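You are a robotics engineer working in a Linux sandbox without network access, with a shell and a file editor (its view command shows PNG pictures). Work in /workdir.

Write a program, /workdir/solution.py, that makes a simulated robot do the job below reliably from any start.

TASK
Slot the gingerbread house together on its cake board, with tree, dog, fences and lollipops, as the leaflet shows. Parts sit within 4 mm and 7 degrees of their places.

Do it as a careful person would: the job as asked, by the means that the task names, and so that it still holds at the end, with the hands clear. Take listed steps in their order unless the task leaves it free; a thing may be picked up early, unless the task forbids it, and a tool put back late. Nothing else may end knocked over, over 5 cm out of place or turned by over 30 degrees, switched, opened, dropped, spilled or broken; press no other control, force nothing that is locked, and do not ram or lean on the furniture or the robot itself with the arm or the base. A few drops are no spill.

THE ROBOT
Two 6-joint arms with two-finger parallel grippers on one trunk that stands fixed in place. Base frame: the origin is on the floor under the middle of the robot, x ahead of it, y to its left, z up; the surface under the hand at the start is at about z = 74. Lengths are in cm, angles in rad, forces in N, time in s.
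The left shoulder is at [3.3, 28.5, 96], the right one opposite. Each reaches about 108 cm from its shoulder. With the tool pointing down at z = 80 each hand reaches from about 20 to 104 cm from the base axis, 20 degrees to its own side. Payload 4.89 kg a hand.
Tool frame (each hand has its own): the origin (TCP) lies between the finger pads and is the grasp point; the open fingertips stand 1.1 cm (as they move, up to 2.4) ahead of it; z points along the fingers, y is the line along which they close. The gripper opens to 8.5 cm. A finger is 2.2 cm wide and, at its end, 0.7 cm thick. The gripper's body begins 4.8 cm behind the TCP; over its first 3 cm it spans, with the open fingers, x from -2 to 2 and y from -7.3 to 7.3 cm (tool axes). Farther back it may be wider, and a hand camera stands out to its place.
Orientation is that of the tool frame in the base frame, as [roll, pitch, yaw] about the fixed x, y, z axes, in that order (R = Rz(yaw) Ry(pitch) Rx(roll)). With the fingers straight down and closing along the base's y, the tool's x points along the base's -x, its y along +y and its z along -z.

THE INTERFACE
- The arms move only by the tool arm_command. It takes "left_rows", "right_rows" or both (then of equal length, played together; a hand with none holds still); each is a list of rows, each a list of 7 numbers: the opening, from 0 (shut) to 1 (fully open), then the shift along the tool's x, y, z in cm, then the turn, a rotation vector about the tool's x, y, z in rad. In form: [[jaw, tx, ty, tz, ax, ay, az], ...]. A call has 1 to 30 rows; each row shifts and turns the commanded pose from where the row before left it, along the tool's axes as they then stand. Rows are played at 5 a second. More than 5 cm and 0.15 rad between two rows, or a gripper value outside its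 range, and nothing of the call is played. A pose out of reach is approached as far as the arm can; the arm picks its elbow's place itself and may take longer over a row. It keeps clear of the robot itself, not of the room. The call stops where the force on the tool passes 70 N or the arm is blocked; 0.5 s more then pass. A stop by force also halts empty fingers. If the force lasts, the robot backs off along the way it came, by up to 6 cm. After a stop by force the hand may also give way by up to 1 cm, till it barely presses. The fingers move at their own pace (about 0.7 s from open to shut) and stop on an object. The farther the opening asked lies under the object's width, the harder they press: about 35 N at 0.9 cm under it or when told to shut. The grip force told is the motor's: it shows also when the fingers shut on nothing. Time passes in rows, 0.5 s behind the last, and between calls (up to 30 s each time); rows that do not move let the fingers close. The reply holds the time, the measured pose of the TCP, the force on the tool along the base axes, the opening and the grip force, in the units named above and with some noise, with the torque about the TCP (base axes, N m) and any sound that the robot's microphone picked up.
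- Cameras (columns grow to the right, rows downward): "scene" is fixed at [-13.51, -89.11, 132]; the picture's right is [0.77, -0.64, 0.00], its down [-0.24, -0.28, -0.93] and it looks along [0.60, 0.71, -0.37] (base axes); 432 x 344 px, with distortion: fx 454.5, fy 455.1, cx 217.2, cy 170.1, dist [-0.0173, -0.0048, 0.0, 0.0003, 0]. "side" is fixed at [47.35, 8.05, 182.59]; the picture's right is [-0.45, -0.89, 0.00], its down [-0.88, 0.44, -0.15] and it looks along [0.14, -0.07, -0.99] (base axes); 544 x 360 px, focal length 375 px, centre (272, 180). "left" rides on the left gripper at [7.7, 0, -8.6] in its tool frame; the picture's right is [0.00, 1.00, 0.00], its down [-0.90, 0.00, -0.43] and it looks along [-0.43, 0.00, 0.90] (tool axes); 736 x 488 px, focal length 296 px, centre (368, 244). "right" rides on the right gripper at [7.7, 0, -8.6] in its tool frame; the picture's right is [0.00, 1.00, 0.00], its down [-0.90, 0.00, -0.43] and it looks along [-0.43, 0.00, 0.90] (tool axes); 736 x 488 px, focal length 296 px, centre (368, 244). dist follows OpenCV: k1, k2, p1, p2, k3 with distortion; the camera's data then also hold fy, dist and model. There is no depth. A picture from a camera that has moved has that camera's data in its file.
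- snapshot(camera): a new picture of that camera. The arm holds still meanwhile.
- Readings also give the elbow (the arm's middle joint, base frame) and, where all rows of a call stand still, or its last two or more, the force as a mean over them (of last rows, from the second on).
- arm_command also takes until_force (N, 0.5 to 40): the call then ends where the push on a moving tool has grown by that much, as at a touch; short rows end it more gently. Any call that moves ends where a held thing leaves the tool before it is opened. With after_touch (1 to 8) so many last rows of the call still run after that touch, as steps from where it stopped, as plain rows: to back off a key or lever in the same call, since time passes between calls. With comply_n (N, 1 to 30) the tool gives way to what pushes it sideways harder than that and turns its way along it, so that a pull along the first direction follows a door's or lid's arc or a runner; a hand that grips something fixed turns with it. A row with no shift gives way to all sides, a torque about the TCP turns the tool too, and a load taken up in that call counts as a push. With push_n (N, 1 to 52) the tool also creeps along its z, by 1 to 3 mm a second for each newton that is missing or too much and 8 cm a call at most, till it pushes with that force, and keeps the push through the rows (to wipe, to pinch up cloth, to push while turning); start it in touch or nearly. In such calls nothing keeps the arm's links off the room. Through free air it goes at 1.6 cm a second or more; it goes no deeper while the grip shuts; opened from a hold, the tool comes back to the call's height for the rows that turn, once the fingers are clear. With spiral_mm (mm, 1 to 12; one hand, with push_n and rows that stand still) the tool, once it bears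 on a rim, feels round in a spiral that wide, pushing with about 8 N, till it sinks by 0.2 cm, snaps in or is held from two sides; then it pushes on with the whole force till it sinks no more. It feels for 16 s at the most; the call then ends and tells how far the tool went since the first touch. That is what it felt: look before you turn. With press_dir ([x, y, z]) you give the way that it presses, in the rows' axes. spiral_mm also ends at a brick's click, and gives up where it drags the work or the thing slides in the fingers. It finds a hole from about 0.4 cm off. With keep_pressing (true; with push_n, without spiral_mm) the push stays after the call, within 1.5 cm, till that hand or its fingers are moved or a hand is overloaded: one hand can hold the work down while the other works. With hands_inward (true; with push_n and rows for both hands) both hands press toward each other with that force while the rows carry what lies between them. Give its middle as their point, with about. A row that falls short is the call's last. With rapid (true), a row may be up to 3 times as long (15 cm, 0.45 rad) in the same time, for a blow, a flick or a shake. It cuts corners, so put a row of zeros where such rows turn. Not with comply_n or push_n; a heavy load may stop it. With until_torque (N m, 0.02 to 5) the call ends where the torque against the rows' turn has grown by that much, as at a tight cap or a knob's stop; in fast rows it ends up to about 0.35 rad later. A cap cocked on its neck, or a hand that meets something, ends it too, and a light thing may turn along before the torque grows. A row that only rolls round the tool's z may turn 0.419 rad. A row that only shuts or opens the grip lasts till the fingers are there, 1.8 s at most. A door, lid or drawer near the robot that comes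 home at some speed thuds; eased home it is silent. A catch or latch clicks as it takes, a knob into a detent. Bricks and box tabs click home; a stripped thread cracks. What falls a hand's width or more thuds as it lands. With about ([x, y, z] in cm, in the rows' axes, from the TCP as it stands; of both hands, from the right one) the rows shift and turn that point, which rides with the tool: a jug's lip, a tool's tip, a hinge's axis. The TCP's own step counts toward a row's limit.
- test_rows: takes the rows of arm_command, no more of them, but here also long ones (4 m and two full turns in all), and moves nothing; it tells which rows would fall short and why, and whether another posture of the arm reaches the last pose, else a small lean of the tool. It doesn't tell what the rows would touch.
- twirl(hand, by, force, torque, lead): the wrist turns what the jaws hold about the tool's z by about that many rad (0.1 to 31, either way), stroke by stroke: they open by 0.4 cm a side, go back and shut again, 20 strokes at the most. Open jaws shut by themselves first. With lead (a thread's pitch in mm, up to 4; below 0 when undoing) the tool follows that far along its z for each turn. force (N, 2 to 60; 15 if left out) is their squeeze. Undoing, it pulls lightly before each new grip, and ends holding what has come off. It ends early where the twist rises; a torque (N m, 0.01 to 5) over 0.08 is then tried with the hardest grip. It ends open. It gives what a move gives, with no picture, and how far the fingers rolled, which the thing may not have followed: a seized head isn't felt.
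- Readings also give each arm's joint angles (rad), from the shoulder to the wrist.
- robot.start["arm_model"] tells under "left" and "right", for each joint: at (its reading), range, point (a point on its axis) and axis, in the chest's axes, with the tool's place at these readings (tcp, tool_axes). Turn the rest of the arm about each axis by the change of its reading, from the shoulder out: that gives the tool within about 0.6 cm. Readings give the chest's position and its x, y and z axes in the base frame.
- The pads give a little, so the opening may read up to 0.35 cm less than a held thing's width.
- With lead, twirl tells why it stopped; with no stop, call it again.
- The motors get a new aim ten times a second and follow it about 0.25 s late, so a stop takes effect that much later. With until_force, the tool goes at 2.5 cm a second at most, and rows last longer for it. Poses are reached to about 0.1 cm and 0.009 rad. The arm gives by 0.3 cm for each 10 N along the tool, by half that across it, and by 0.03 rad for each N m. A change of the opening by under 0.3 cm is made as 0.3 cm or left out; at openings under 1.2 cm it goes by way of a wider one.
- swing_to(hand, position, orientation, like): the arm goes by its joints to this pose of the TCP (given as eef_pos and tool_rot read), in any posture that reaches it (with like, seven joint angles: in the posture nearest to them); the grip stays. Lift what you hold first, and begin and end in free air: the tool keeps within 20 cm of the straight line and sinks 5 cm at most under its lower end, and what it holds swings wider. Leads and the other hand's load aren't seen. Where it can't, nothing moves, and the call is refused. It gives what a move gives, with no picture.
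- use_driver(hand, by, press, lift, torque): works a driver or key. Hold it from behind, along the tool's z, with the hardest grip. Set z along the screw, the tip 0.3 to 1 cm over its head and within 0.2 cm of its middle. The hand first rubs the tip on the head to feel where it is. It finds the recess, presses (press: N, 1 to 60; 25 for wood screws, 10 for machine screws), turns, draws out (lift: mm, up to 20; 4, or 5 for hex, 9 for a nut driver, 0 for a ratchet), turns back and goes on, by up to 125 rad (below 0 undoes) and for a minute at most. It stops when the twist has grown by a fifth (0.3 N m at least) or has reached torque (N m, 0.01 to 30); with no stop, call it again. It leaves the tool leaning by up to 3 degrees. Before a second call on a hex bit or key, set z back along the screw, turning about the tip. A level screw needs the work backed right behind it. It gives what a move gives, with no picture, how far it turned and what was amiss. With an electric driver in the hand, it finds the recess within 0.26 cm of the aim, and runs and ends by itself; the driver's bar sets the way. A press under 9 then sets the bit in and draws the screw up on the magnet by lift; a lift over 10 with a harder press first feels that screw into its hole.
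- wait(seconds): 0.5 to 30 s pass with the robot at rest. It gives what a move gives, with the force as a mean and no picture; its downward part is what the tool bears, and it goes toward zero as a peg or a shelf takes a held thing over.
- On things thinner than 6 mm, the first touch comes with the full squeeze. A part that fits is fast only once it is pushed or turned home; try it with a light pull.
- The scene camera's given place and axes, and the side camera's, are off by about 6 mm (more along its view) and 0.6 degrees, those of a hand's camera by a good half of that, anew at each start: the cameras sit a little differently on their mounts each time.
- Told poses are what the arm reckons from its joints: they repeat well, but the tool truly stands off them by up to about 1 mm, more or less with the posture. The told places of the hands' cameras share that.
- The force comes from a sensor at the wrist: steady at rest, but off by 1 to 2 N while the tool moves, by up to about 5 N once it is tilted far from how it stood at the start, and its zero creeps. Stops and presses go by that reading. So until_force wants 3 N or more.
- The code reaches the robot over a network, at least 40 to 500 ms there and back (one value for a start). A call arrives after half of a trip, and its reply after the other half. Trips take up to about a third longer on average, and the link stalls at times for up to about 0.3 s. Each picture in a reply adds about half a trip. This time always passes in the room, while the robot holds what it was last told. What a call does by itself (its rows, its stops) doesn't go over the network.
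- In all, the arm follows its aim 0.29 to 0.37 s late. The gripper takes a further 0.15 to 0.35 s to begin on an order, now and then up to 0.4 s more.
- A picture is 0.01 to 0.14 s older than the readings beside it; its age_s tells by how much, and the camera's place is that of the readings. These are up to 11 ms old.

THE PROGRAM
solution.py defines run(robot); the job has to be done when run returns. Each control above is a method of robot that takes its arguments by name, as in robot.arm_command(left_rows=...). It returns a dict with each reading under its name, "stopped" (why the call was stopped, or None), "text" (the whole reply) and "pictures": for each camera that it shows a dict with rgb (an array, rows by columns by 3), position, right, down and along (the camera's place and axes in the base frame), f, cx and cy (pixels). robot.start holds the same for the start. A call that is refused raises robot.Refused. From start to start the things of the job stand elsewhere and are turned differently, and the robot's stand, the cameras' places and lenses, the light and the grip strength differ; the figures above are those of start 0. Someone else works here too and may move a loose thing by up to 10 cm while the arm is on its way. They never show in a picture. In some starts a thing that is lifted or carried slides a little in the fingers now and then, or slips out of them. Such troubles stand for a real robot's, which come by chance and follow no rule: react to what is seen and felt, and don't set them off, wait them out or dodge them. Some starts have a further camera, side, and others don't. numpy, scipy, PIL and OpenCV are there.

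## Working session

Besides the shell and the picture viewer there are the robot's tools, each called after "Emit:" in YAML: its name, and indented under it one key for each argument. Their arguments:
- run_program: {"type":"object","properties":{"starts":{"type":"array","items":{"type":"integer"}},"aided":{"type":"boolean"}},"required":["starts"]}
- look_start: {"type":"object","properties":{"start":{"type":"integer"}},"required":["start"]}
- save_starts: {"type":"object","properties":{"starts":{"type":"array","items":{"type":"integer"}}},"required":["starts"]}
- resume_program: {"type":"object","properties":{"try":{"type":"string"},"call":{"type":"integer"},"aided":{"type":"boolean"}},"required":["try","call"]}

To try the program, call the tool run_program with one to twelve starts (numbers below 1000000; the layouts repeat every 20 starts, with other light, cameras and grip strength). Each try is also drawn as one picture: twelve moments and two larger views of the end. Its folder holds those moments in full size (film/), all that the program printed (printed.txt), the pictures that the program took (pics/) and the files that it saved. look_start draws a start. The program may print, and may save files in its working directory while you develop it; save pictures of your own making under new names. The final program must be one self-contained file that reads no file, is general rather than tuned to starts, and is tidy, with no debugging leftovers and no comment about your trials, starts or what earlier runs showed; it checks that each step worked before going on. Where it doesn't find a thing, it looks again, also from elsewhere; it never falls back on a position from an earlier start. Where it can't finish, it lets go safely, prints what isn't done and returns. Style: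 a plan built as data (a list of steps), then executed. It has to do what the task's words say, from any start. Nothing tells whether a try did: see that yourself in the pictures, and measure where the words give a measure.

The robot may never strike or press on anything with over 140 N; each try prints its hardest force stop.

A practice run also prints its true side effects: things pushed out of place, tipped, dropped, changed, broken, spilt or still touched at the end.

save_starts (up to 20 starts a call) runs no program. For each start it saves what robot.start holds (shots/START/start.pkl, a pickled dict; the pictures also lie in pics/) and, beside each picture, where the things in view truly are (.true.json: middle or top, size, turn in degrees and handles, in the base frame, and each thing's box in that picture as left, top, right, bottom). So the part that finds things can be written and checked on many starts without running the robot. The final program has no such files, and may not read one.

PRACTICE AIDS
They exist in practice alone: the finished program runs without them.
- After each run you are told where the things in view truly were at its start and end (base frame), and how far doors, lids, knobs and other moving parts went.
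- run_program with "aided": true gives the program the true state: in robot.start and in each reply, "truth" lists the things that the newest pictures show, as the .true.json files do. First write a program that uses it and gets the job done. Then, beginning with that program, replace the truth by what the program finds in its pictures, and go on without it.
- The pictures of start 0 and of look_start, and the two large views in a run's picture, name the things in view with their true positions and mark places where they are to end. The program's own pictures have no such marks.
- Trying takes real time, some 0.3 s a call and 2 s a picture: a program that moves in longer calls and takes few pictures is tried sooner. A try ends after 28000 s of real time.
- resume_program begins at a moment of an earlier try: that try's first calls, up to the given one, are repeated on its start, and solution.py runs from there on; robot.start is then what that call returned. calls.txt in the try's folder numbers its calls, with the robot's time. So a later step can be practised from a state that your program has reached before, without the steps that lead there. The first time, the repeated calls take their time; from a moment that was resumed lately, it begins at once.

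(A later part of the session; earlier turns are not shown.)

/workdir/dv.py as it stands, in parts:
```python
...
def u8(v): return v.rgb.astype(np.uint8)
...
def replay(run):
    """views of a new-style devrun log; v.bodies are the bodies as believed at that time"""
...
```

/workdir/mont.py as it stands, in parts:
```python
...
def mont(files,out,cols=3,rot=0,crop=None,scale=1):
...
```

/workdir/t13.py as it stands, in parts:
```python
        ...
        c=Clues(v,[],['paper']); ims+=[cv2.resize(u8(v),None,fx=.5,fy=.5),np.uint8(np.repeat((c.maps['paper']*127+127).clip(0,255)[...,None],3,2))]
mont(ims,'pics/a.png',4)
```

```bash
cd /workdir && cat src/g_planner.py src/h_builder.py src/i_plan.py
```

```text
# ----------------------------------------------------- choosing the grips

HAND_OVER_COST = 5.0


@dataclass(eq=False)
class Step:
    """A step of the leaflet: a part, its seat on the board, and how far from there and which way it first touches."""
    part: str
    seat: np.ndarray
    entry: float
    way: tuple = (0, 0, 1)


@dataclass(eq=False)
class Stance:
    """A hand on a part.  If the part rests at a place, `lift` takes it clear of there."""
    hand: str
    grip: Grip
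    cost: float = 0.0
    place: np.ndarray = None
    lift: np.ndarray = None
    crowding: float = None

    @property
    def tool(self):
        return self.place @ self.grip.tool


def tightness(room, least):
    """What it costs to work with so little room."""
    return np.inf if room < least else 4 * max(0.6 - room, 0)


class Planner:
    """Chooses the hands and grips that take a part from where it is to its seat."""

    def __init__(self, scene):
        self.scene, self.rig = scene, scene.rig

    def stances(self, grips, places, lift):
        options = []
        for grip, place in itertools.product(grips, places):
            tool = place @ grip.tool
            for hand in HANDS if tool[2, 2] < -0.3 else ():
                strain = self.rig.arms[hand].strain(tool, tool @ BACK, shift(lift) @ tool)
                if strain < np.inf:
                    options.append(Stance(hand, grip, grip.cost + strain + 3 * (1 + tool[2, 2]), place, lift))
        return sorted(options, key=lambda stance: stance.cost)

    def crowding(self, part, stance):
        """What it costs that the hand has little room at a stance, on its way there and with the part lifted."""
        if stance.place is not None and stance.crowding is None:
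            grip, tool, room = stance.grip, stance.tool, 0.6
            sweep = [(between(tool, tool @ BACK, share), grip.opening) for share in (0, 0.4, 1)]
            sweep += [(shift(share * stance.lift) @ tool, grip.width) for share in (0, 0.4, 1)]
            for place, opening in sweep:
                room = min(room, self.rig.hand_room(place, opening, ignore=[part], within=0.6)) if room > 0 else room
            fits = room > 0 and clearance(gripper(grip.opening), grip.tool, part.solid, np.eye(4), 0.3) > 0.05
            reaches = fits and self.rig.arm_room(stance.hand, self.rig.arms[stance.hand].posture(tool)) > 1
            stance.crowding = tightness(room, 0.04) if reaches else np.inf
        return stance.crowding or 0.0

    def way_out(self, part):
        """The least lift that takes a part at rest clear of what is around it."""
        up = part.pose[:3, 2] if part.pose[2, 2] > 0.75 else Z
        for height in (2.5, 4, 6, 9):
            lifted = shift(height * up) @ part.pose
            if all(clearance(part.solid, lifted, body.solid, body.pose, 0.6) > 0.5
                   for body in self.rig.bodies if body.hand is None and body is not part):
                return height * up
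        return 4 * up

    def way_in(self, step):
        return self.scene.board.pose[:3, :3] @ step.way

    def chain(self, part, step):
        """The cost and the stances of the best way from where a part is to its seat.

        Where the hand changes from one stance to the next, the part is handed over.
        """
        grips = part.kind.grips
        if part.hand:
            starts, grips = [Stance(part.hand, part.grip)], [part.grip] + grips
        else:
            starts = self.stances(grips, [part.pose], self.way_out(part))
        seats = [self.scene.board.pose @ step.seat @ twist for twist in part.kind.alike]
        ends = self.stances([grip for grip in grips if grip.firm], seats, (step.entry + 1) * self.way_in(step))
        chains = [(a, b) for a in starts for b in ends if a.hand == b.hand and a.grip is b.grip]
        best = self.cheapest(part, chains, (np.inf, None))
        if best[0] > HAND_OVER_COST + min((a.cost for a in starts), default=0) + min((b.cost for b in ends), default=0):
            starts, ends = self.roomy(part, starts), self.roomy(part, [b for b in ends if b.grip is not part.grip])
            best = self.cheapest(part, [(a, b) for a in starts for b in ends if a.hand != b.hand], best)
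            if best[1] is None:
                middles = [grip for grip in part.kind.grips if grip.firm][::len(part.kind.grips) // 100 + 1]
                best = self.cheapest(part, [(a, Stance(other(a.hand), grip, grip.cost), b) for a in starts[:8]
                                            for b in ends[:8] if a.hand == b.hand for grip in middles], best)
        return best

    def roomy(self, part, stances):
        """The cheapest stances of each hand that have room."""
        chosen = []
        for stance in stances:
            if sum(s.hand == stance.hand for s in chosen) < 40 and self.crowding(part, stance) < np.inf:
                chosen.append(stance)
        return chosen

    def cheapest(self, part, chains, best):
        def hand_overs(chain):
            return [(a, b) for a, b in zip(chain, chain[1:]) if a.hand != b.hand]

        def least_cost(chain):
            return sum(stance.cost for stance in chain) + HAND_OVER_COST * len(hand_overs(chain))

        for chain in sorted(chains, key=least_cost):
            cost = least_cost(chain)
            if cost >= best[0]:
                break
            for stance in chain:
                cost += self.crowding(part, stance) if cost < best[0] else 0
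            for a, b in hand_overs(chain):
                cost += grips_clash(a.grip, b.grip) if cost < best[0] else 0
            if cost < best[0] and all(self.meeting(part, a, b) is not None for a, b in hand_overs(chain)):
                best = cost, chain
        return best

    def meeting(self, part, giver, taker):
        """A pose of the part at which one hand can take it from the other, low over bare table if it may be."""
        rig, grips = self.rig, {giver.hand: giver.grip, taker.hand: taker.grip}
        left, right = (grips[hand].tool for hand in HANDS)
        middle = axes(right[:3, 2] - left[:3, 2], -(left + right)[:3, 2], (left + right)[:3, 3] / 2)
        options = []
        for (point, risk), yaw, lean in itertools.product(self.open_spots(part), (0, 25, -25), (0, -25)):
            place = shift(point) @ turn(yaw * DEG * Z) @ turn(lean * DEG * Y) @ inverse(middle)
            strains = [rig.arms[hand].strain(place @ grip.tool, place @ grip.tool @ BACK) for hand, grip in grips.items()]
            options.append((risk + sum(strains), place))
        for cost, place in sorted(options, key=lambda option: option[0])[:40]:
            if cost == np.inf:
                break
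            postures = {hand: rig.arms[hand].posture(place @ grip.tool) for hand, grip in grips.items()}
            if rig.links_room("left", postures["left"], postures["right"])[0] > 1.5 and all(
                    rig.arm_room(hand, postures[hand]) > 2
                    and rig.hand_room(place @ grip.tool, grip.opening, [(part.solid, inverse(grip.tool))], [part], 2.6) > 2.5
                    for hand, grip in grips.items()):
                return place
        return None

    def open_spots(self, part):
        """Points over the table, each with a measure of the harm if the part fell from there."""
        points = np.array([(x, y, TABLE + 2) for x in range(44, 85, 5) for y in range(-36, 37, 6)], float)
        room = np.min([body.solid.distance(carry(inverse(body.pose), points), 10).clip(0, 10)
                       for body in self.rig.bodies if body.hand is None and body is not part], 0)
        risks = 0.2 * (10 - room) + 0.6 * np.array([max(12 - self.scene.inland(point), 0) for point in points])
        best = np.argsort(risks + 0.02 * np.abs(points[:, 1]))[:24]
        return [(points[k] + height * Z, risks[k] + 0.1 * height) for k in best for height in (8, 13, 19, 25)]


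@functools.lru_cache(None)
def grips_clash(first, second):
    """What it costs to have one hand at each of two grips of a part."""
    if not -0.8 < first.tool[:3, 2] @ second.tool[:3, 2] < 0.6:
        return np.inf
    return tightness(min(clearance(gripper(first.opening), first.tool @ a, gripper(second.opening), second.tool @ b, 0.7)
                         for a, b in ((np.eye(4), np.eye(4)), (BACK, np.eye(4)), (np.eye(4), BACK))), 0.25)


# --------------------------------------------------------------- building

ATTEMPTS = 8
SEATED = 0.12
TOLERANCE = (0.3, 5.5 * DEG)


class Builder:
    """Carries out the steps of a plan and checks each."""

    def __init__(self, robot, plan):
        self.plan = plan
        self.rig = Rig(robot)
        self.scene = Scene(self.rig)
        self.planner = Planner(self.scene)

    def undone(self):
        return [step for step in self.plan if not any(part.step is step for part in self.scene.parts)]

    def build(self):
        self.scene.survey()
        for _ in range(3):
            for step in self.undone():
                self.carry_out(step)
            self.inspect()
            if not self.undone():
                break

    def carry_out(self, step):
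        for _ in range(ATTEMPTS):
            try:
                part = self.part_for(step)
                if part.hand is None:
                    self.pick_up(part, step)
                self.set_in(part, step)
                return self.check(part)
            except Trouble as trouble:
                print(f"{step.part}: {trouble}")
                self.recover(trouble)
        raise Trouble(f"the {step.part} can't be set in")

    def part_for(self, step):
        """Of two parts that are alike, the one that leaves the easier work in all."""
        free = [part for part in self.scene.parts if part.name == step.part and part.step is None]
        steps = [step] + [later for later in self.undone() if later.part == step.part and later is not step]

        def cost(parts):
            return sum(min(self.planner.chain(*pair)[0], 50) if self.scene.knows(pair[0]) else 50
                       for pair in zip(parts, steps))

        free = [part for part in free if part.hand] or free
        return free[0] if len(free) == 1 else min(itertools.permutations(free), key=cost)[0]

    def stances(self, part, step):
        _, chain = self.planner.chain(part, step)
        if chain is None:
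            raise Trouble(f"no grip takes the {part.name} to its seat")
        return chain

    # gripping

    def holds(self, hand, grip):
        return max(grip.width - 0.6, 0.15) < self.rig.opening(hand) < grip.width + 0.4

    def grasp(self, hand, part, grip, goal):
        """Feels its way to a grip from just behind it and shuts the fingers; backs off again if that goes wrong."""
        rig, start = self.rig, self.rig.aim[hand]
        rig.line(hand, goal @ BACK, 1.0)
        if not rig.line(hand, goal, 0.5, rest=2, until_force=5):
            short = gap(rig.tool(hand), goal)[0]
            rig.line(hand, start if short > 0.35 else rig.tool(hand) @ shift(0, 0, -0.15), 1.0)
            if short > 0.35:
                raise Trouble(f"the {hand} hand met something on its way to the {part.name}")
        rig.set_opening(hand, grip.width - 1.0)
        if not self.holds(hand, grip):
            self.let_go(hand, grip)
            raise Trouble(f"the {hand} hand didn't get hold of the {part.name}")

    def let_go(self, hand, grip):
        rig = self.rig
        rig.set_opening(hand, grip.opening)
        rig.line(hand, rig.tool(hand) @ BACK, 0.8)

    def pick_up(self, part, step):
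        rig, scene = self.rig, self.scene
        scene.locate(part)
        stance = self.stances(part, step)[0]
        hand, grip = stance.hand, stance.grip
        rig.make_way(hand, [stance.tool, shift(stance.lift) @ stance.tool], grip.opening)
        rig.travel(hand, stance.tool @ BACK, grip.opening)
        if scene.has_moved([rig.view(hand)], part):
            raise Trouble(f"the {part.name} isn't where it was")
        self.grasp(hand, part, grip, stance.tool)
        part.hand, part.grip, part.pose, part.rack = hand, grip, inverse(grip.tool), None
        if not rig.line(hand, shift(stance.lift) @ rig.aim[hand], 0.6, rest=1) or not self.holds(hand, grip):
            raise Trouble(f"the {part.name} didn't come up")

    def hand_over(self, part, giver, taker):
        rig, scene = self.rig, self.scene
        rig.travel(giver.hand, self.planner.meeting(part, giver, taker) @ giver.grip.tool)
        scene.gauge([rig.view(giver.hand)] + scene.looks_at(part, 2), part)
        if grips_clash(part.grip, taker.grip) == np.inf:
            raise Trouble(f"the {part.name} has slid in the fingers")
        rig.travel(taker.hand, rig.where(part) @ taker.grip.tool @ BACK, taker.grip.opening)
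        self.grasp(taker.hand, part, taker.grip, rig.where(part) @ taker.grip.tool)
        given = part.grip
        part.hand, part.grip, part.pose = taker.hand, taker.grip, inverse(taker.grip.tool)
        self.let_go(giver.hand, given)
        rig.park(giver.hand)
        if not self.holds(taker.hand, taker.grip):
            raise Trouble(f"the {part.name} was lost between the hands")

    # setting in

    def set_in(self, part, step):
        """Takes a held part to its seat, by way of the other hand if need be, and lets go of it there."""
        rig, scene = self.rig, self.scene
        for _ in range(6):
            first, second, *_ = self.stances(part, step)
            if first.hand != second.hand:
                self.hand_over(part, first, second)
                continue
            hand, seat = part.hand, inverse(scene.board.pose) @ second.place
            rig.travel(hand, shift(second.lift) @ second.tool)
            below = carry(second.place, part.solid.middle * (1, 1, 0))
            scene.gauge(scene.looks_at(part, 2, also=below) + [rig.view(hand)], part, board=True)
            goal = scene.board.pose @ seat @ part.grip.tool
            if max(np.divide(gap(goal, second.tool), (0.5, 3 * DEG))) < 1:
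                rig.make_way(hand, [goal, goal @ BACK], part.grip.opening)
                self.push_home(part, step, goal)
                grip = part.grip
                part.hand, part.grip, part.pose, part.step = None, None, scene.board.pose @ seat, step
                return self.let_go(hand, grip)
        raise Trouble(f"the {part.name} doesn't stay still in the fingers")

    def push_home(self, part, step, goal):
        """Lowers a part into its seat; where it sticks, presses, and where it stands on a rim, feels for the way in."""
        rig, hand, way = self.rig, part.hand, self.planner.way_in(step)
        hover, press = shift((step.entry + 1) * way) @ goal, [float(v) for v in -way @ goal[:3, :3]]
        points = carry(part.pose, part.solid.skin[part.solid.skin[:, 2] < 1])

        def height():
            return (carry(rig.tool(hand), points) - carry(goal, points)).mean(0) @ way

        if rig.home_in(hand, hover, shift((step.entry + 0.3) * way) @ goal, points):
            rig.line(hand, shift(-0.15 * way) @ goal, 0.3, rest=2, until_force=4)
        for _ in range(3):
            before = height()
            for options in ({"push_n": 10}, {"push_n": 10, "spiral_mm": 3}, {"push_n": 18}):
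                if SEATED < height() > before - 0.3 and self.holds(hand, part.grip):
                    rig.play(hand, [], rest=6, press_dir=press, **options)
            if not SEATED < height() < before - 0.3:
                break
        if height() > 2 * SEATED or not self.holds(hand, part.grip):
            rig.line(hand, shift((step.entry + 1 - height()) * way) @ rig.tool(hand), 0.6)
            raise Trouble(f"the {part.name} doesn't go home")

    # checking

    def is_seated(self, views, part):
        """Whether the views show a part in its seat; None if they show too little of it."""
        seat = part.pose
        match = self.scene.adjust(views, part, 0.3)
        distance = np.linalg.norm(part.middle - carry(seat, part.solid.middle))
        angle = gap(part.pose, seat)[1]
        part.pose = seat
        if match.expected < 25:
            return None
        return match.share > 0.45 and distance < TOLERANCE[0] and angle < TOLERANCE[1]

    def check(self, part, views=()):
        """Looks at a part that should be in its seat, from up to four sides; if it isn't, its step counts as undone."""
        views = list(views)
        for count in (2, 3, 4):
            while len(views) < count and (view := self.scene.look_at(part, earlier=views)):
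                views.append(view)
            self.scene.adjust(views, self.scene.board, 0.2)
            if self.is_seated(views, part):
                return
        part.step = None
        raise Trouble(f"the {part.name} isn't in its seat")

    def inspect(self):
        """Checks the finished work once more."""
        views = self.scene.looks_at(self.scene.board, 4)
        self.scene.adjust(views, self.scene.board, 0.2)
        for part in self.scene.riders(self.scene.board):
            if not self.is_seated(views, part):
                try:
                    self.check(part)
                except Trouble as trouble:
                    print(trouble)

    # mishaps

    def recover(self, trouble):
        """Takes note of what has left the fingers or been moved."""
        rig = self.rig
        for part in self.scene.parts:
            if part.hand:
                rig.play(part.hand, [], rest=4)
                if not self.holds(part.hand, part.grip):
                    print(f"the {part.name} has left the fingers")
                    hand, part.pose, part.hand, part.grip = part.hand, rig.where(part), None, None
                    self.scene.forget(part)
        if isinstance(trouble, Moved):
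            with contextlib.suppress(Trouble):
                self.scene.hunt(trouble.body)

    def put_down(self, part):
        """Lowers a held part to a bare spot of the table and lets go of it there."""
        rig, hand = self.rig, part.hand
        for point, _ in sorted(self.planner.open_spots(part), key=lambda spot: spot[1]):
            with contextlib.suppress(Trouble):
                rig.travel(hand, shift(point + 5 * Z) @ DOWN)
                break
        rig.line(hand, shift((TABLE - rig.tool(hand)[2, 3]) * Z) @ rig.aim[hand], 0.5, until_force=4)
        grip = part.grip
        part.pose, part.hand, part.grip = rig.where(part), None, None
        self.let_go(hand, grip)

    def finish(self):
        """Lets go of anything still held and takes the hands clear."""
        for part in self.scene.parts:
            if part.hand:
                self.put_down(part)
        for hand in HANDS + HANDS[:1]:
            self.rig.park(hand)


# --------------------------------------------------------------- the plan

def standing(x, y, depth=SLOT_DEPTH, yaw=0):
    return shift(x, y, -depth) @ turn(yaw * DEG * Z)


def roof_step(side):
    seat = shift(HOUSE_X + side * 3.61, HOUSE_Y, 10.675 - SLOT_DEPTH) @ turn(side * PITCH * Y)
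    return Step("roof panel", seat, 1.3, tuple(seat[:3, 2]))


HOUSE_Y = (FRONT_Y + BACK_Y) / 2
PLAN = [
    Step("door gable", standing(HOUSE_X, FRONT_Y), SLOT_DEPTH),
    Step("window gable", standing(HOUSE_X, BACK_Y), SLOT_DEPTH),
    Step("wall", standing(HOUSE_X + 5.6, HOUSE_Y, 0, 90), 8.3),
    Step("wall", standing(HOUSE_X - 5.6, HOUSE_Y, 0, 90), 8.3),
    roof_step(1),
    roof_step(-1),
    Step("peppermint stick", shift(HOUSE_X, HOUSE_Y, 14.21 - SLOT_DEPTH), 0.8),
    Step("forked tree half", standing(-10.5, 5.2), SLOT_DEPTH),
    Step("pointed tree half", standing(-10.5, 5.2, 0, 90), 7.0),
    Step("dog", standing(-7.5, -2.2), SLOT_DEPTH),
    Step("fence", standing(-5.0, -8.2), SLOT_DEPTH),
    Step("fence", standing(-11.8, -8.2), SLOT_DEPTH),
    Step("red lollipop", standing(*BOARD_HOLES[0]), SLOT_DEPTH),
    Step("yellow lollipop", standing(*BOARD_HOLES[1]), SLOT_DEPTH),
]


def run(robot):
    builder = Builder(robot, PLAN)
    try:
        builder.build()
    except (Trouble, robot.Refused) as trouble:
        print(f"Stopping: {trouble}")
    builder.finish()
    undone = [step.part for step in builder.undone()]
    print("Not done: " + ", ".join(undone) if undone else "The gingerbread house is finished.")
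```

```bash
cd /workdir && cat devrun.py exp3.py dv.py mont.py; cat m0.txt m1.txt | cut -c1-200 | head -80; ls runs | tail -20
```

```text
import pickle as _pk, time as _tm, re as _re, traceback as _tb
np.set_printoptions(precision=2,suppress=True,linewidth=200)
_LOG=[]; _S=dict(calls=0,depth=0,rig=None,builder=None); _F=open('trace.txt','w')
def _t(*a): print(f"[{_S['calls']}]"+' '*_S['depth'],*a,file=_F,flush=True)
def _d(a,b):
    s=to_step(inverse(a)@b); return f"{s[:3].round(2)}{np.degrees(s[3:]).round(1)}".replace('  ',' ')
def _desc(s): return f"{s.hand[0]}{'' if s.place is None else '/%d'%np.degrees(np.arccos(-s.tool[2,2].clip(-1,1)))}:w{s.grip.width}:{s.cost:.1f}+{s.crowding or 0:.1f}"
class _Robot:
    def __init__(s,r): s.r=r; s.start=r.start; s.Refused=r.Refused
    def snapshot(s,**k): _S['calls']+=1; return s.r.snapshot(**k)
    def arm_command(s,**k):
        _S['calls']+=1; r=s.r.arm_command(**k); h='left' if 'left_rows' in k else 'right'
        o={a:b for a,b in k.items() if 'rows' not in a and a!='press_dir'}
        extra=[l for l in r['text'].split('\n') if l.strip() and not _re.match(r'(time|left_|right_|chest|truth)',l)]
        if o or r['stopped'] or any('ound' in l or 'heard' in l for l in extra):
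            _t('cmd',h,o,'pos',np.array(r[h+'_eef_pos']),'F',np.array(r[h+'_contact_force']),'w',r[h+'_grip_width'],'|',(r['stopped'] or '')[:60],'|',' '.join(extra)[:260] if 'push_n' in o or not r['stopped'] or 'ound' in r['text'] else '')
        _S['last']=r; return r
_oldview=Rig.view
def _view(self,hand,picture=None):
    v=_oldview(self,hand,picture); sc=_S['builder'].scene
    _LOG.append(dict(hand=hand,call=_S['calls'] if picture is None else 0,f=v.focal,tools=v.tools,openings=v.openings,mount=v.mount.pose.copy(),nominal=self.nominal[hand],gains=v.mount.gains,time=self.reading['time'],
        bodies=[(k,b.name,b.pose.copy(),b.hand,b in self.bodies) for k,b in enumerate([sc.board,sc.leaflet]+sc.racks+sc.parts) if b.pose is not None],truth=self.reading.get('truth')))
    v.number=len(_LOG)-1
    return v
Rig.view=_view
_oldfit=fit
def fit(views,free,*a,**k):
    first={b:b.pose for b in free}; m=_oldfit(views,free,*a,**k)
    _t('fit',[v.number for v in views] if len(views)<7 else len(views),*[f"{b.name} {m[b].found}/{m[b].expected}={m[b].share:.2f} {_d(first[b],b.pose)}" for b in free])
    return m
def _wrap(cls,name,before=None,after=None):
    old=getattr(cls,name)
    def new(s,*a,**k):
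        _t(name,*(before(s,*a,**k) if before else ())); _S['depth']+=1
        try: r=old(s,*a,**k)
        except Trouble as e: _t('TROUBLE',e); raise
        finally: _S['depth']-=1
        if after: _t(' ->',*after(s,r,*a,**k))
        return r
    setattr(cls,name,new)
def _truth(rig,body):
    key={'wall':'gingerbread wall','dog':'gingerbread dog','fence':'gingerbread fence'}.get(body.name,body.name)
    T=[t for t in rig.reading.get('truth') or [] if t['name']==key]
    if not T or body.pose is None: return ()
    m=carry(rig.where(body),body.solid.middle); t=min(T,key=lambda t:np.linalg.norm(m-t['centre']))
    return 'vs truth',(m-t['centre']).round(2),'tilt',t['tilt']
_n=lambda s,*a,**k:[x.name for x in a if isinstance(x,Body)]+[x for x in a if isinstance(x,str)]
_wrap(Builder,'carry_out',lambda s,st:(st.part,'t=%.0f cpu=%.0f'%(s.rig.reading['time'],_tm.process_time())))
_wrap(Builder,'stances',None,lambda s,r,*a:map(_desc,r))
_wrap(Builder,'grasp',_n,lambda s,r,h,*a:('width',s.rig.opening(h),s.rig.force(h)))
_wrap(Builder,'hand_over',_n)
_wrap(Builder,'push_home',None,lambda s,r,p,st,g:(_d(g@p.pose,s.rig.where(p)),))
_wrap(Builder,'is_seated',_n,lambda s,r,v,p:(r,*_truth(s.rig,p)))
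_wrap(Builder,'inspect'); _wrap(Builder,'recover')
_wrap(Scene,'locate',_n,lambda s,r,p:(p.middle,*_truth(s.rig,p)))
_wrap(Scene,'hunt',_n); _wrap(Scene,'find_holder',_n,lambda s,r,v,b:(r,)); _wrap(Scene,'find_part',_n,lambda s,r,v,p:(r,*_truth(s.rig,p)))
_wrap(Scene,'has_moved',_n,lambda s,r,*a:(r,))
_wrap(Scene,'gauge',_n,lambda s,r,v,p,**k:_truth(s.rig,p))
_wrap(Scene,'survey',None,lambda s,r:('leaflet',None if s.leaflet.pose is None else (s.leaflet.middle,np.degrees(to_step(s.leaflet.pose)[5])),*_truth(s.rig,s.leaflet),[_d(s.rig.nominal[h],s.rig.mounts[h].pose) for h in HANDS]))
_init=Builder.__init__
def _newinit(s,robot,plan): _S['builder']=s; _init(s,robot,plan)
Builder.__init__=_newinit
_run=run
def run(robot):
    try: _run(_Robot(robot))
    except Exception: _t(_tb.format_exc()); raise
    finally: _t('end cpu',_tm.process_time()); _pk.dump(_LOG,open('log.pkl','wb'))
def run(robot):
    try: main(_Robot(robot))
    finally: _pk.dump(_LOG,open('log.pkl','wb'))
def main(robot):
    b=Builder(robot,PLAN); r=b.rig; sc=b.scene; sc.survey()
    def part(n,k=0): return [p for p in sc.parts if p.name==n][k]
    def go(p,h,width,cost=9):
        S=[s for s in b.planner.stances(p.kind.grips,[p.pose],3*Z) if s.hand==h and abs(s.grip.width-width)<.01 and b.planner.crowding(p,s)<9][0]
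        r.park(other(h)); r.travel(h,shift(0,0,9)@S.tool@BACK,S.grip.opening); r.line(h,S.tool@BACK,1); r.line(h,S.tool,.5,rest=2,until_force=5); r.view(h); return S
    def test(p,h,width,orders,hold=0):
        S=go(p,h,width); out=[]
        for o in orders:
            r.set_opening(h,o); a=(r.opening(h),r.reading[h+'_grasp_force'])
            r.play(h,[],rest=10); c=(r.opening(h),r.reading[h+'_grasp_force'])
            for _ in range(hold): r.play(h,[],rest=30)
            d=(r.opening(h),r.reading[h+'_grasp_force']) if hold else ''
            r.set_opening(h,S.grip.opening); r.view(h)
            out.append(f'{o}:{a}{c if c!=a else ""}{d}>{r.opening(h)}')
        print(p.name,len(_LOG)-len(orders)-1,*out)
        r.line(h,shift(0,0,9)@S.tool@BACK,1)
    test(part('door gable'),'left',.7,(.9,.8,.75,.7,.66,.62,.58,.54,.5))
    test(part('window gable'),'left',.7,(.66,)*6)
    test(part('wall'),'left',.7,(.6,),10)
    roof=[p for p in sc.parts if p.name=='roof panel' and p.pose[1,3]>0][0]
    test(roof,'left',2.0,(2.3,2.2,2.1,2.05,2.0,1.95,1.9,1.85))
    test(part('forked tree half'),'right',.7,(.8,.75,.7,.66,.62,.58))
    test(part('peppermint stick'),'right',1.4,(1.5,1.4,1.35,1.3,1.2,1.0,.4))
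    test(part('red lollipop'),'right',3.0,(3.1,3.0,2.95,2.9,2.8,2.6,2.0))
import pickle,time,glob,json
from lib import *
from mont import mont
from base import rpy2R
np.set_printoptions(precision=3,suppress=True,linewidth=170)
def campose(c):
    M=np.stack([c['right'],c['down'],c['along']],1); u,_,vt=np.linalg.svd(M); return pose(u@vt,c['position'])
def old_views(path,mounts=None):
    L=pickle.load(open(path,'rb')); V=[]; mounts=mounts or {}
    for l in L:
        h=l['cam']; tools={k:pose(rpy2R(l['last'][k+'_tool_rot']),l['last'][k+'_eef_pos']) for k in('left','right')}
        l['m']=inverse(tools[h])@campose(l['pic'])
        if h not in mounts: mounts[h]=Mount(l['m']); mounts[h].nom=l['m']
        tools[h]=campose(l['pic'])@inverse(mounts[h].nom)
        v=View(h,l['pic'],tools,{k:l['last'][k+'_grip_width'] for k in tools},mounts[h]); v.tag=l['tag']; v.truth=l['truth']; v.m=l['m']; V.append(v)
    for h in mounts: mounts[h].balance([v.rgb for v in V if v.hand==h][:5])
    return V,mounts
def draw(view,bodies,others=(),scale=2,reach=2,crop=None,grip=False):
    im=cv2.resize(view.rgb.astype(np.uint8),None,fx=scale,fy=scale,interpolation=cv2.INTER_CUBIC)
    allb=list(bodies)+[o for o in others if o not in bodies]; P=[]
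    for b in bodies:
        idx=visible_edges(view,b,allb)
        if not len(idx): continue
        px,n,_=edge_pixels(view,b,idx); off,sc=find_edges(view,px,n,b.solid.tones[idx],b.solid.edges[idx,12]>0,reach); P.append(px)
        for p,o,s in zip(px,off,sc):
            c=(0,255,0) if s>.2 and abs(o)<.6 else (255,255,0) if s>.2 and abs(o)<1.2 else (255,0,255)
            cv2.circle(im,tuple(int(x) for x in ((p+.5)*scale-.5)*16),int(16*max(1,scale/3)),c,-1,cv2.LINE_AA,4)
    if grip:
        for h in view.tools:
            for p in view.project(carry(view.where(Body(None,np.eye(4),hand=h)),gripper(view.openings[h]).outline)):
                if view.framed(p): cv2.circle(im,tuple(int(x) for x in (p+.5)*scale),1,(0,255,255),-1)
    if crop=='auto' and P:
        P=np.vstack(P); a=np.maximum(P.min(0)-15,0)*scale; b=(P.max(0)+15)*scale; im=im[int(a[1]):int(b[1]),int(a[0]):int(b[0])]
    elif crop and crop!='auto': im=im[int(crop[1]*scale):int(crop[3]*scale),int(crop[0]*scale):int(crop[2]*scale)]
    return np.ascontiguousarray(im)
def side_residuals(views,body,others=(),reach=3):
    """median offset in cm of each outline side"""
    out={}
    for v in views:
        idx=visible_edges(v,body,[body]+list(others))
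        if not len(idx): continue
        px,n,_=edge_pixels(v,body,idx); off,sc=find_edges(v,px,n,body.solid.tones[idx],body.solid.edges[idx,12]>0,reach)
        E=body.solid.edges[idx]; W=v.where(body)
        gain=((v.project(carry(W,E[:,:3]+.01*E[:,9:12]))-px)*n).sum(1)/.01
        for e,o,s,g in zip(E,off,sc,gain):
            if s>.3 and g>4: out.setdefault((tuple(e[9:12].round(2)),round(float(e[:3]@e[9:12]),2)),[]).append((o/g,*e[:3]))
    return out
def rect(view,T,ur,vr,s,ax=(0,1)):
    from dev import grid
    u=np.arange(ur[0],ur[1],1/s); v=np.arange(vr[1],vr[0],-1/s)
    P=T[:3,3]+u[None,:,None]*T[:3,ax[0]]+v[:,None,None]*T[:3,ax[1]]
    m=view.project(P).astype(np.float32)
    return grid(cv2.remap(np.float32(view.rgb),m[...,0],m[...,1],cv2.INTER_CUBIC).clip(0,255).astype(np.uint8),ur,vr,s)
def cal0():
    V,M=old_views('runs/007_start0/log.pkl')
    for h in M:
        C=[v for v in V if v.tag=='cal' and v.hand==h]
        B=Body(BOARD,shift(63.7,10.2,76.6)@turn(9*DEG*Z))
        fit(C,{B:[.5,.5,.02,.003,.003,.02]},reaches=(16,16,8,4,2),mounts=[(M[h],[.5]*3+[.01]*3)])
        M[h].margin=.15
        fit(C,{B:[.5,.5,.02,.003,.003,.02]},reaches=(3,2),mounts=[(M[h],[.5]*3+[.01]*3)],loose_views={v:[.03]*3+[.0005]*3 for v in C})
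    return V,M,B
def overlay(view,body,T,ur,vr,s,ax=(0,2)):
    im=rect(view,view.where(body)@T,ur,vr,s,ax)
    for p in body.solid.prisms:
        for r in p.rings:
            if abs(p.basis[ax[0],0])+abs(p.basis[ax[1],1])>1.9:
                q=np.c_[(r[:,0]-ur[0])*s,(vr[1]-r[:,1])*s]
                cv2.polylines(im,[(q*16).astype(np.int32)],True,(255,255,255),1,cv2.LINE_AA,4)
    return im
def logs(run):
    """views of a devrun log, with nominal mounts in .nominal and logged mounts applied"""
    L=pickle.load(open(glob.glob(f'/workdir/runs/{run}')[0]+'/log.pkl','rb')); V=[]; M={}
    for l in L:
        h=l['hand']
        if h not in M: M[h]=Mount(l['mount'].copy()); M[h].nom=l['mount'].copy()
        im=cv2.imdecode(l['rgb'],cv2.IMREAD_COLOR)
        v=View(h,dict(rgb=im,f=l['f'],cx=368,cy=244),l['tools'],l['openings'],M[h]); v.log=l; v.number=len(V); V.append(v)
    for h in M: M[h].balance([v.rgb for v in V if v.hand==h][:3])
    return V,M
def u8(v): return v.rgb.astype(np.uint8)
RED,YELLOW=lollipop('red'),lollipop('yellow')
def truth_bodies(T):
    """upright parts, board, roofs and racks from truth"""
    out={}; P=lambda t,z: shift(*t['centre'][:2],z)@turn(t['yaw']*DEG*Z)
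    for t in T:
        n=t['name']; k=n
        while k in out: k+="'"
        if n=='cake board': out[k]=Body(BOARD,P(t,76.6),k)
        elif 'gable' in n: out[k]=Body(GABLE,P(t,74.5),k)
        elif 'wall' in n: out[k]=Body(WALL,P(t,74.5),k)
        elif 'roof' in n: out[k]=Body(ROOF,P(t,74),k)
        elif 'forked' in n: out[k]=Body(FORKED_HALF,P(t,74.5),k)
        elif 'pointed' in n: out[k]=Body(POINTED_HALF,P(t,74.5),k)
        elif 'dog' in n: out[k]=Body(DOG,P(t,74.5)@shift(.2,0,0),k)
        elif 'fence' in n: out[k]=Body(FENCE,P(t,74.5),k)
        elif n=='leaflet': out[k]=Body(LEAFLET,P(t,74)@turn(np.pi/2*Z)@shift(-9.65,0,0),k)
    out['house rack']=Body(HOUSE_RACK,out['door gable'].pose@shift(0,-2.5,1.5),'house rack')
    out['garden rack']=Body(GARDEN_RACK,out['gingerbread dog'].pose@shift(0,0,1.5),'garden rack')
    return out
def calibrated(run):
    V,M=logs(run); T=list(V[0].log['truth'])+[t for t in V[-1].log['truth'] if t['name']=='leaflet']
    B=truth_bodies(T); b=B['cake board']; C=V[:-1]
    d=doubt([.5,.5,.05,.003,.003,.02]); mm={M[h]:doubt([.5]*3+[.01]*3) for h in M}
    fit(C,{b:d},B.values(),(16,16,8,4,2),mounts=mm)
    for h in M: M[h].margin=.15
    return V,M,B,T
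def replay(run):
    """views of a new-style devrun log; v.bodies are the bodies as believed at that time"""
    from PIL import Image
    d=glob.glob(f'/workdir/runs/{run}')[0]; L=pickle.load(open(d+'/log.pkl','rb')); M={}
    racks,parts=new_kit(); solids=[BOARD,LEAFLET]+[b.solid for b in racks+parts]
    files=sorted([f for f in glob.glob(d+'/pics/*.png') if 'scene' not in f and 'side' not in f],key=lambda f:(int(f.split('/')[-1].split('_')[0]),f))
    for l in L: M[l['hand']]=Mount(l['mount'].copy(),.15,l['gains']); M[l['hand']].nom=l['nominal']
    class Lazy:
        def __len__(s): return len(L)
        def __getitem__(s,k):
            if not isinstance(k,int): return [s[i] for i in (range(len(L))[k] if isinstance(k,slice) else k)]
            l=L[k]; h=l['hand']; assert h in files[k]
            v=View(h,dict(rgb=np.array(Image.open(files[k]).convert('RGB')),f=l['f'],cx=368,cy=244),l['tools'],l['openings'],M[h]); v.log=l; v.number=k
            v.all={i:Body(solids[i],p,n,hd) for i,n,p,hd,known in l['bodies']}; v.bodies=[v.all[i] for i,n,p,hd,known in l['bodies'] if known]
            return v
    return Lazy(),M
import sys
from PIL import Image
def mont(files,out,cols=3,rot=0,crop=None,scale=1):
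    ims=[Image.open(f).convert('RGB') if isinstance(f,str) else Image.fromarray(f) for f in files]
    if rot: ims=[i.rotate(rot) for i in ims]
    if crop: ims=[i.crop(crop) for i in ims]
    if scale!=1: ims=[i.resize((int(i.width*scale),int(i.height*scale)),Image.LANCZOS) for i in ims]
    w=max(i.width for i in ims); h=max(i.height for i in ims)
    W=Image.new('RGB',(w*min(cols,len(ims)),h*((len(ims)+cols-1)//cols)))
    for k,i in enumerate(ims): W.paste(i,((k%cols)*w,(k//cols)*h))
    W.save(out)
START 0
 door g[l/0:0.1+0.0 l/0:0.0+0.0] window[l/0:0.1+0.0 l/0:0.0+0.0] wall[l/0:0.1+0.0 l/0:0.1+0.0] wall[l/0:0.1+0.0 l/0:0.1+0.0] roof p[l/14:0.5+0.0 l/19:0.6+0.0] roof p[l/0:0.0+0.0 l/35:0.6+0.0] pepper[r
calls 289 pics 119 sim 753 cpu 79
START 2
 door g[l/0:0.2+0.0 l/0:0.0+0.0] window[l/0:0.2+0.0 l/0:0.0+0.0] wall[l/0:0.2+0.0 l/0:0.1+0.0] wall[l/0:0.2+0.0 l/0:0.1+0.0] roof p[r/0:0.1+0.0 r/35:0.6+0.0] roof p[l/0:0.1+0.0 l/35:0.7+0.0] pepper[r/
calls 297 pics 122 sim 777 cpu 76
START 4
 door g[l/0:0.1+0.0 l/0:0.0+0.0] window[l/0:0.1+0.0 l/0:0.0+0.0] wall[l/0:0.1+0.0 l/0:0.1+0.0] wall[l/0:0.1+0.0 l/0:0.1+0.0] roof p[l/0:0.0+0.0 l/35:0.6+0.0] roof p[r/0:0.0+0.0 r/35:0.6+0.0] pepper[r/
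calls 292 pics 119 sim 771 cpu 73
START 6
 door g[l/0:0.1+0.0 l/0:0.0+0.0] window[l/0:0.1+0.0 l/0:0.0+0.0] wall[l/0:0.1+0.0 l/0:0.1+0.0] wall[l/0:0.1+0.0 l/0:0.1+0.0] roof p[l/0:0.0+0.0 l/35:0.6+0.0] roof p[l/14:0.5+0.0 l/19:0.6+0.0] pepper[r
calls 284 pics 118 sim 712 cpu 66
START 8
 door g[l/0:0.1+0.0 l/0:0.1+0.0] window[l/0:0.1+0.0 l/0:0.1+0.0] wall[l/0:0.1+0.0 l/0:0.1+0.0] wall[l/0:0.1+0.0 l/0:0.1+0.0] roof p[l/14:0.5+0.0 l/19:0.6+0.0] roof p[r/0:0.0+0.0 r/35:0.6+0.0] pepper[r
calls 282 pics 119 sim 732 cpu 71
START 10
 door g[l/0:0.1+0.0 l/0:0.1+0.0] window[l/0:0.1+0.0 l/0:0.1+0.0] wall[l/0:0.1+0.0 l/0:0.0+0.0] wall[l/0:0.1+0.0 l/0:0.0+0.0] roof p[l/0:0.1+0.0 l/35:0.7+0.0] roof p[l/0:0.0+0.0 l/35:0.6+0.0] pepper[r/
red lollipop: no grip takes the red lollipop to its seat
red lollipop: no grip takes the red lollipop to its seat
red lollipop: no grip takes the red lollipop to its seat
red lollipop: no grip takes the red lollipop to its seat
red lollipop: no grip takes the red lollipop to its seat
red lollipop: no grip takes the red lollipop to its seat
red lollipop: no grip takes the red lollipop to its seat
Stopping: the red lollipop can't be set in
Not done: red lollipop, yellow lollipop
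calls 273 pics 112 sim 730 cpu 88
START 12
 door g[l/25:1.1+0.0 l/25:1.0+0.0] window[l/11:0.7+0.0 l/11:0.3+0.0]wall: no grip takes the wall to its seat
wall: no grip takes the wall to its seat
wall: no grip takes the wall to its seat
wall: no grip takes the wall to its seat
wall: no grip takes the wall to its seat
wall: no grip takes the wall to its seat
wall: no grip takes the wall to its seat
wall: no grip takes the wall to its seat
Stopping: the wall can't be set in
Not done: wall, wall, roof panel, roof panel, peppermint stick, forked tree half, pointed tree half, dog, fence, fence, red lollipop, yellow lollipop
calls 56 pics 32 sim 170 cpu 35
START 14
 door g[l/0:0.1+0.0 l/0:0.0+0.0] window[l/0:0.1+0.0 l/0:0.0+0.0] wall[l/0:0.1+0.0 l/0:0.1+0.0] wall[l/0:0.1+0.0 l/0:0.1+0.0] roof p[l/30:1.9+0.0 l/4:1.5+0.0] roof p[l/0:0.0+0.0 l/35:0.6+0.0] pepper[r/
calls 270 pics 116 sim 734 cpu 65
START 16
 door g[l/0:0.1+0.0 l/0:0.1+0.0] window[l/11:0.9+0.0 l/12:0.3+0.0] wall[l/11:0.4+0.0 l/12:0.3+0.0] wall[l/0:0.1+0.0 l/0:0.0+0.0] roof p[r/0:0.1+0.0 r/35:0.7+0.0] roof p[l/0:0.0+0.0 l/35:0.7+0.0] peppe
red lollipop: no grip takes the red lollipop to its seat
red lollipop: no grip takes the red lollipop to its seat
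red lollipop: no grip takes the red lollipop to its seat
red lollipop: no grip takes the red lollipop to its seat
red lollipop: no grip takes the red lollipop to its seat
red lollipop: no grip takes the red lollipop to its seat
red lollipop: no grip takes the red lollipop to its seat
Stopping: the red lollipop can't be set in
Not done: red lollipop, yellow lollipop
calls 250 pics 110 sim 604 cpu 76
START 18
 door g[l/0:0.1+0.0 l/0:0.0+0.0] window[l/0:0.1+0.0 l/0:0.0+0.0] wall[l/0:0.1+0.0 l/0:0.1+0.0] wall[l/0:0.1+0.0 l/0:0.1+0.0] roof p[l/0:0.1+0.0 l/35:0.6+0.0] roof p[l/0:0.0+0.0 l/35:0.6+0.0] pepper[r/
calls 272 pics 114 sim 695 cpu 71
START 1
 door g[l/0:0.1+0.0 l/0:0.1+0.0] window[l/0:0.1+0.0 l/0:0.1+0.0] wall[l/0:0.1+0.0 l/0:0.1+0.0] wall[l/0:0.1+0.0 l/0:0.1+0.0] roof p[r/0:0.0+0.0 r/35:0.7+0.0] roof p[r/0:0.1+0.0 r/35:0.6+0.0]roof panel
 roof p[r/0:0.1+0.0 r/35:0.6+0.0]roof panel: the right hand finds no clear way
 roof p[r/0:0.1+0.0 r/35:0.6+0.0]roof panel: the right hand finds no clear way
 roof p[r/0:0.1+0.0 r/35:0.6+0.0]roof panel: the right hand finds no clear way
 roof p[r/0:0.1+0.0 r/35:0.6+0.0]roof panel: the right hand finds no clear way
 roof p[r/0:0.1+0.0 r/35:0.6+0.0]roof panel: the right hand finds no clear way
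 roof p[r/0:0.1+0.0 r/35:0.6+0.0]roof panel: the right hand finds no clear way
 roof p[r/0:0.1+0.0 r/35:0.6+0.0]roof panel: the right hand finds no clear way
Stopping: the roof panel can't be set in
Not done: roof panel, peppermint stick, forked tree half, pointed tree half, dog, fence, fence, red lollipop, yellow lollipop
calls 137 pics 56 sim 329 cpu 58
START 3
 door g[l/0:0.1+0.0 l/0:0.1+0.0] window[l/0:0.1+0.0 l/0:0.1+0.0] wall[l/0:0.1+0.0 l/0:0.0+0.0] wall[l/0:0.1+0.0 l/0:0.0+0.0] roof p[r/0:0.0+0.0 r/35:0.7+0.0] roof p[l/0:0.0+0.0 l/35:0.7+0.0] pepper[r/
yellow lollipop: no grip takes the yellow lollipop to its seat
yellow lollipop: no grip takes the yellow lollipop to its seat
yellow lollipop: no grip takes the yellow lollipop to its seat
yellow lollipop: no grip takes the yellow lollipop to its seat
yellow lollipop: no grip takes the yellow lollipop to its seat
yellow lollipop: no grip takes the yellow lollipop to its seat
yellow lollipop: no grip takes the yellow lollipop to its seat
Stopping: the yellow lollipop can't be set in
Not done: yellow lollipop
002_start1
003_start0
004_start0
005_start0
006_start0
007_start0
008_start0
009_start0
012_start1
012_start10
012_start12
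012_start13
012_start16
012_start19
012_start2
012_start7
013_start0
014_start0
```

```bash
cd /workdir && ls runs/014_start0 runs/013_start0; cat runs/014_start0/printed.txt | cut -c1-600 | head -20; python3 - <<'E'
from dv import *
V,M=replay('014_start0')
print(len(V))
ims=[u8(V[k])[150:420,230:510] for k in (20,23,25,27,29,37,38,39,47,48,54)]
mont([cv2.resize(i,None,fx=1.4,fy=1.4,interpolation=cv2.INTER_CUBIC) for i in ims],'pics/a.png',4)
E
```

```text
runs/013_start0:
calls.txt
film
film.png
log.pkl
pics
printed.txt
solution.py
trace.txt

runs/014_start0:
calls.txt
film
film.png
log.pkl
pics
printed.txt
solution.py
trace.txt
door gable 20 0.9:(0.84, 0.0)(0.84, 0.1)>1.94 0.8:(0.87, 0.1)(0.87, 0.2)>1.86 0.75:(0.76, 0.1)>1.86 0.7:(0.76, 0.0)>1.98 0.66:(0.72, 0.1)>1.94 0.62:(0.68, 1.7)(0.68, 1.6)>1.86 0.58:(0.68, 2.9)(0.68, 3.6)>1.86 0.54:(0.68, 4.2)(0.68, 3.2)>1.86 0.5:(0.68, 4.4)(0.68, 4.2)>1.82
window gable 30 0.66:(0.72, 0.1)(0.72, 0.0)>1.94 0.66:(0.68, 0.9)(0.68, 1.0)>1.86 0.66:(0.68, 2.6)(0.68, 3.0)>1.86 0.66:(0.76, 0.0)>1.98 0.66:(0.72, 0.0)(0.72, 0.1)>1.94 0.66:(0.68, 2.3)(0.68, 2.5)>1.86
wall 37 0.6:(0.68, 3.4)(0.68, 3.8)(0.68, 3.8)>1.86
roof panel 39 2.3:(2.28, 0.0)>3.15 2.2:(2.17, 0.0)>3.15 2.1:(2.09, 0.1)(2.09, 0.7)>3.15 2.05:(2.09, 0.0)(2.09, 0.1)>3.15 2.0:(2.05, 1.4)>3.19 1.95:(2.05, 2.4)(2.05, 2.2)>3.19 1.9:(2.01, 2.7)(2.01, 3.3)>3.19 1.85:(2.01, 2.9)(2.01, 3.0)>3.15
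forked tree half 48 0.8:(0.84, 0.0)>1.94 0.75:(0.68, 1.2)(0.68, 1.5)>1.86 0.7:(0.68, 2.5)(0.68, 2.8)>1.86 0.66:(0.68, 3.2)(0.68, 3.8)>1.86 0.62:(0.68, 3.6)(0.68, 4.2)>1.86 0.58:(0.68, 4.6)(0.68, 4.4)>1.86
Traceback (most recent call last):
  File "solution.py", line 2069, in run
    try: main(_Robot(robot))
         ~~~~^^^^^^^^^^^^^^^
  File "solution.py", line 2094, in main
    test(part('peppermint stick'),'right',1.4,(1.5,1.4,1.35,1.3,1.2,1.0,.4))
    ~~~~^^^^^^^^^^^^^^^^^^^^^^^^^^^^^^^^^^^^^^^^^^^^^^^^^^^^^^^^^^^^^^^^^^^^
  File "solution.py", line 2078, in test
    S=go(p,h,width); out=[]
  File "solution.py", line 2075, in go
    S=[s for s in b.planner.stances(p.kind.grips,[p.pose],3*Z) if s.hand==h and abs(s.grip.width-width)<.01 and b.planner.crowding(p,s)<9][0]
55
```

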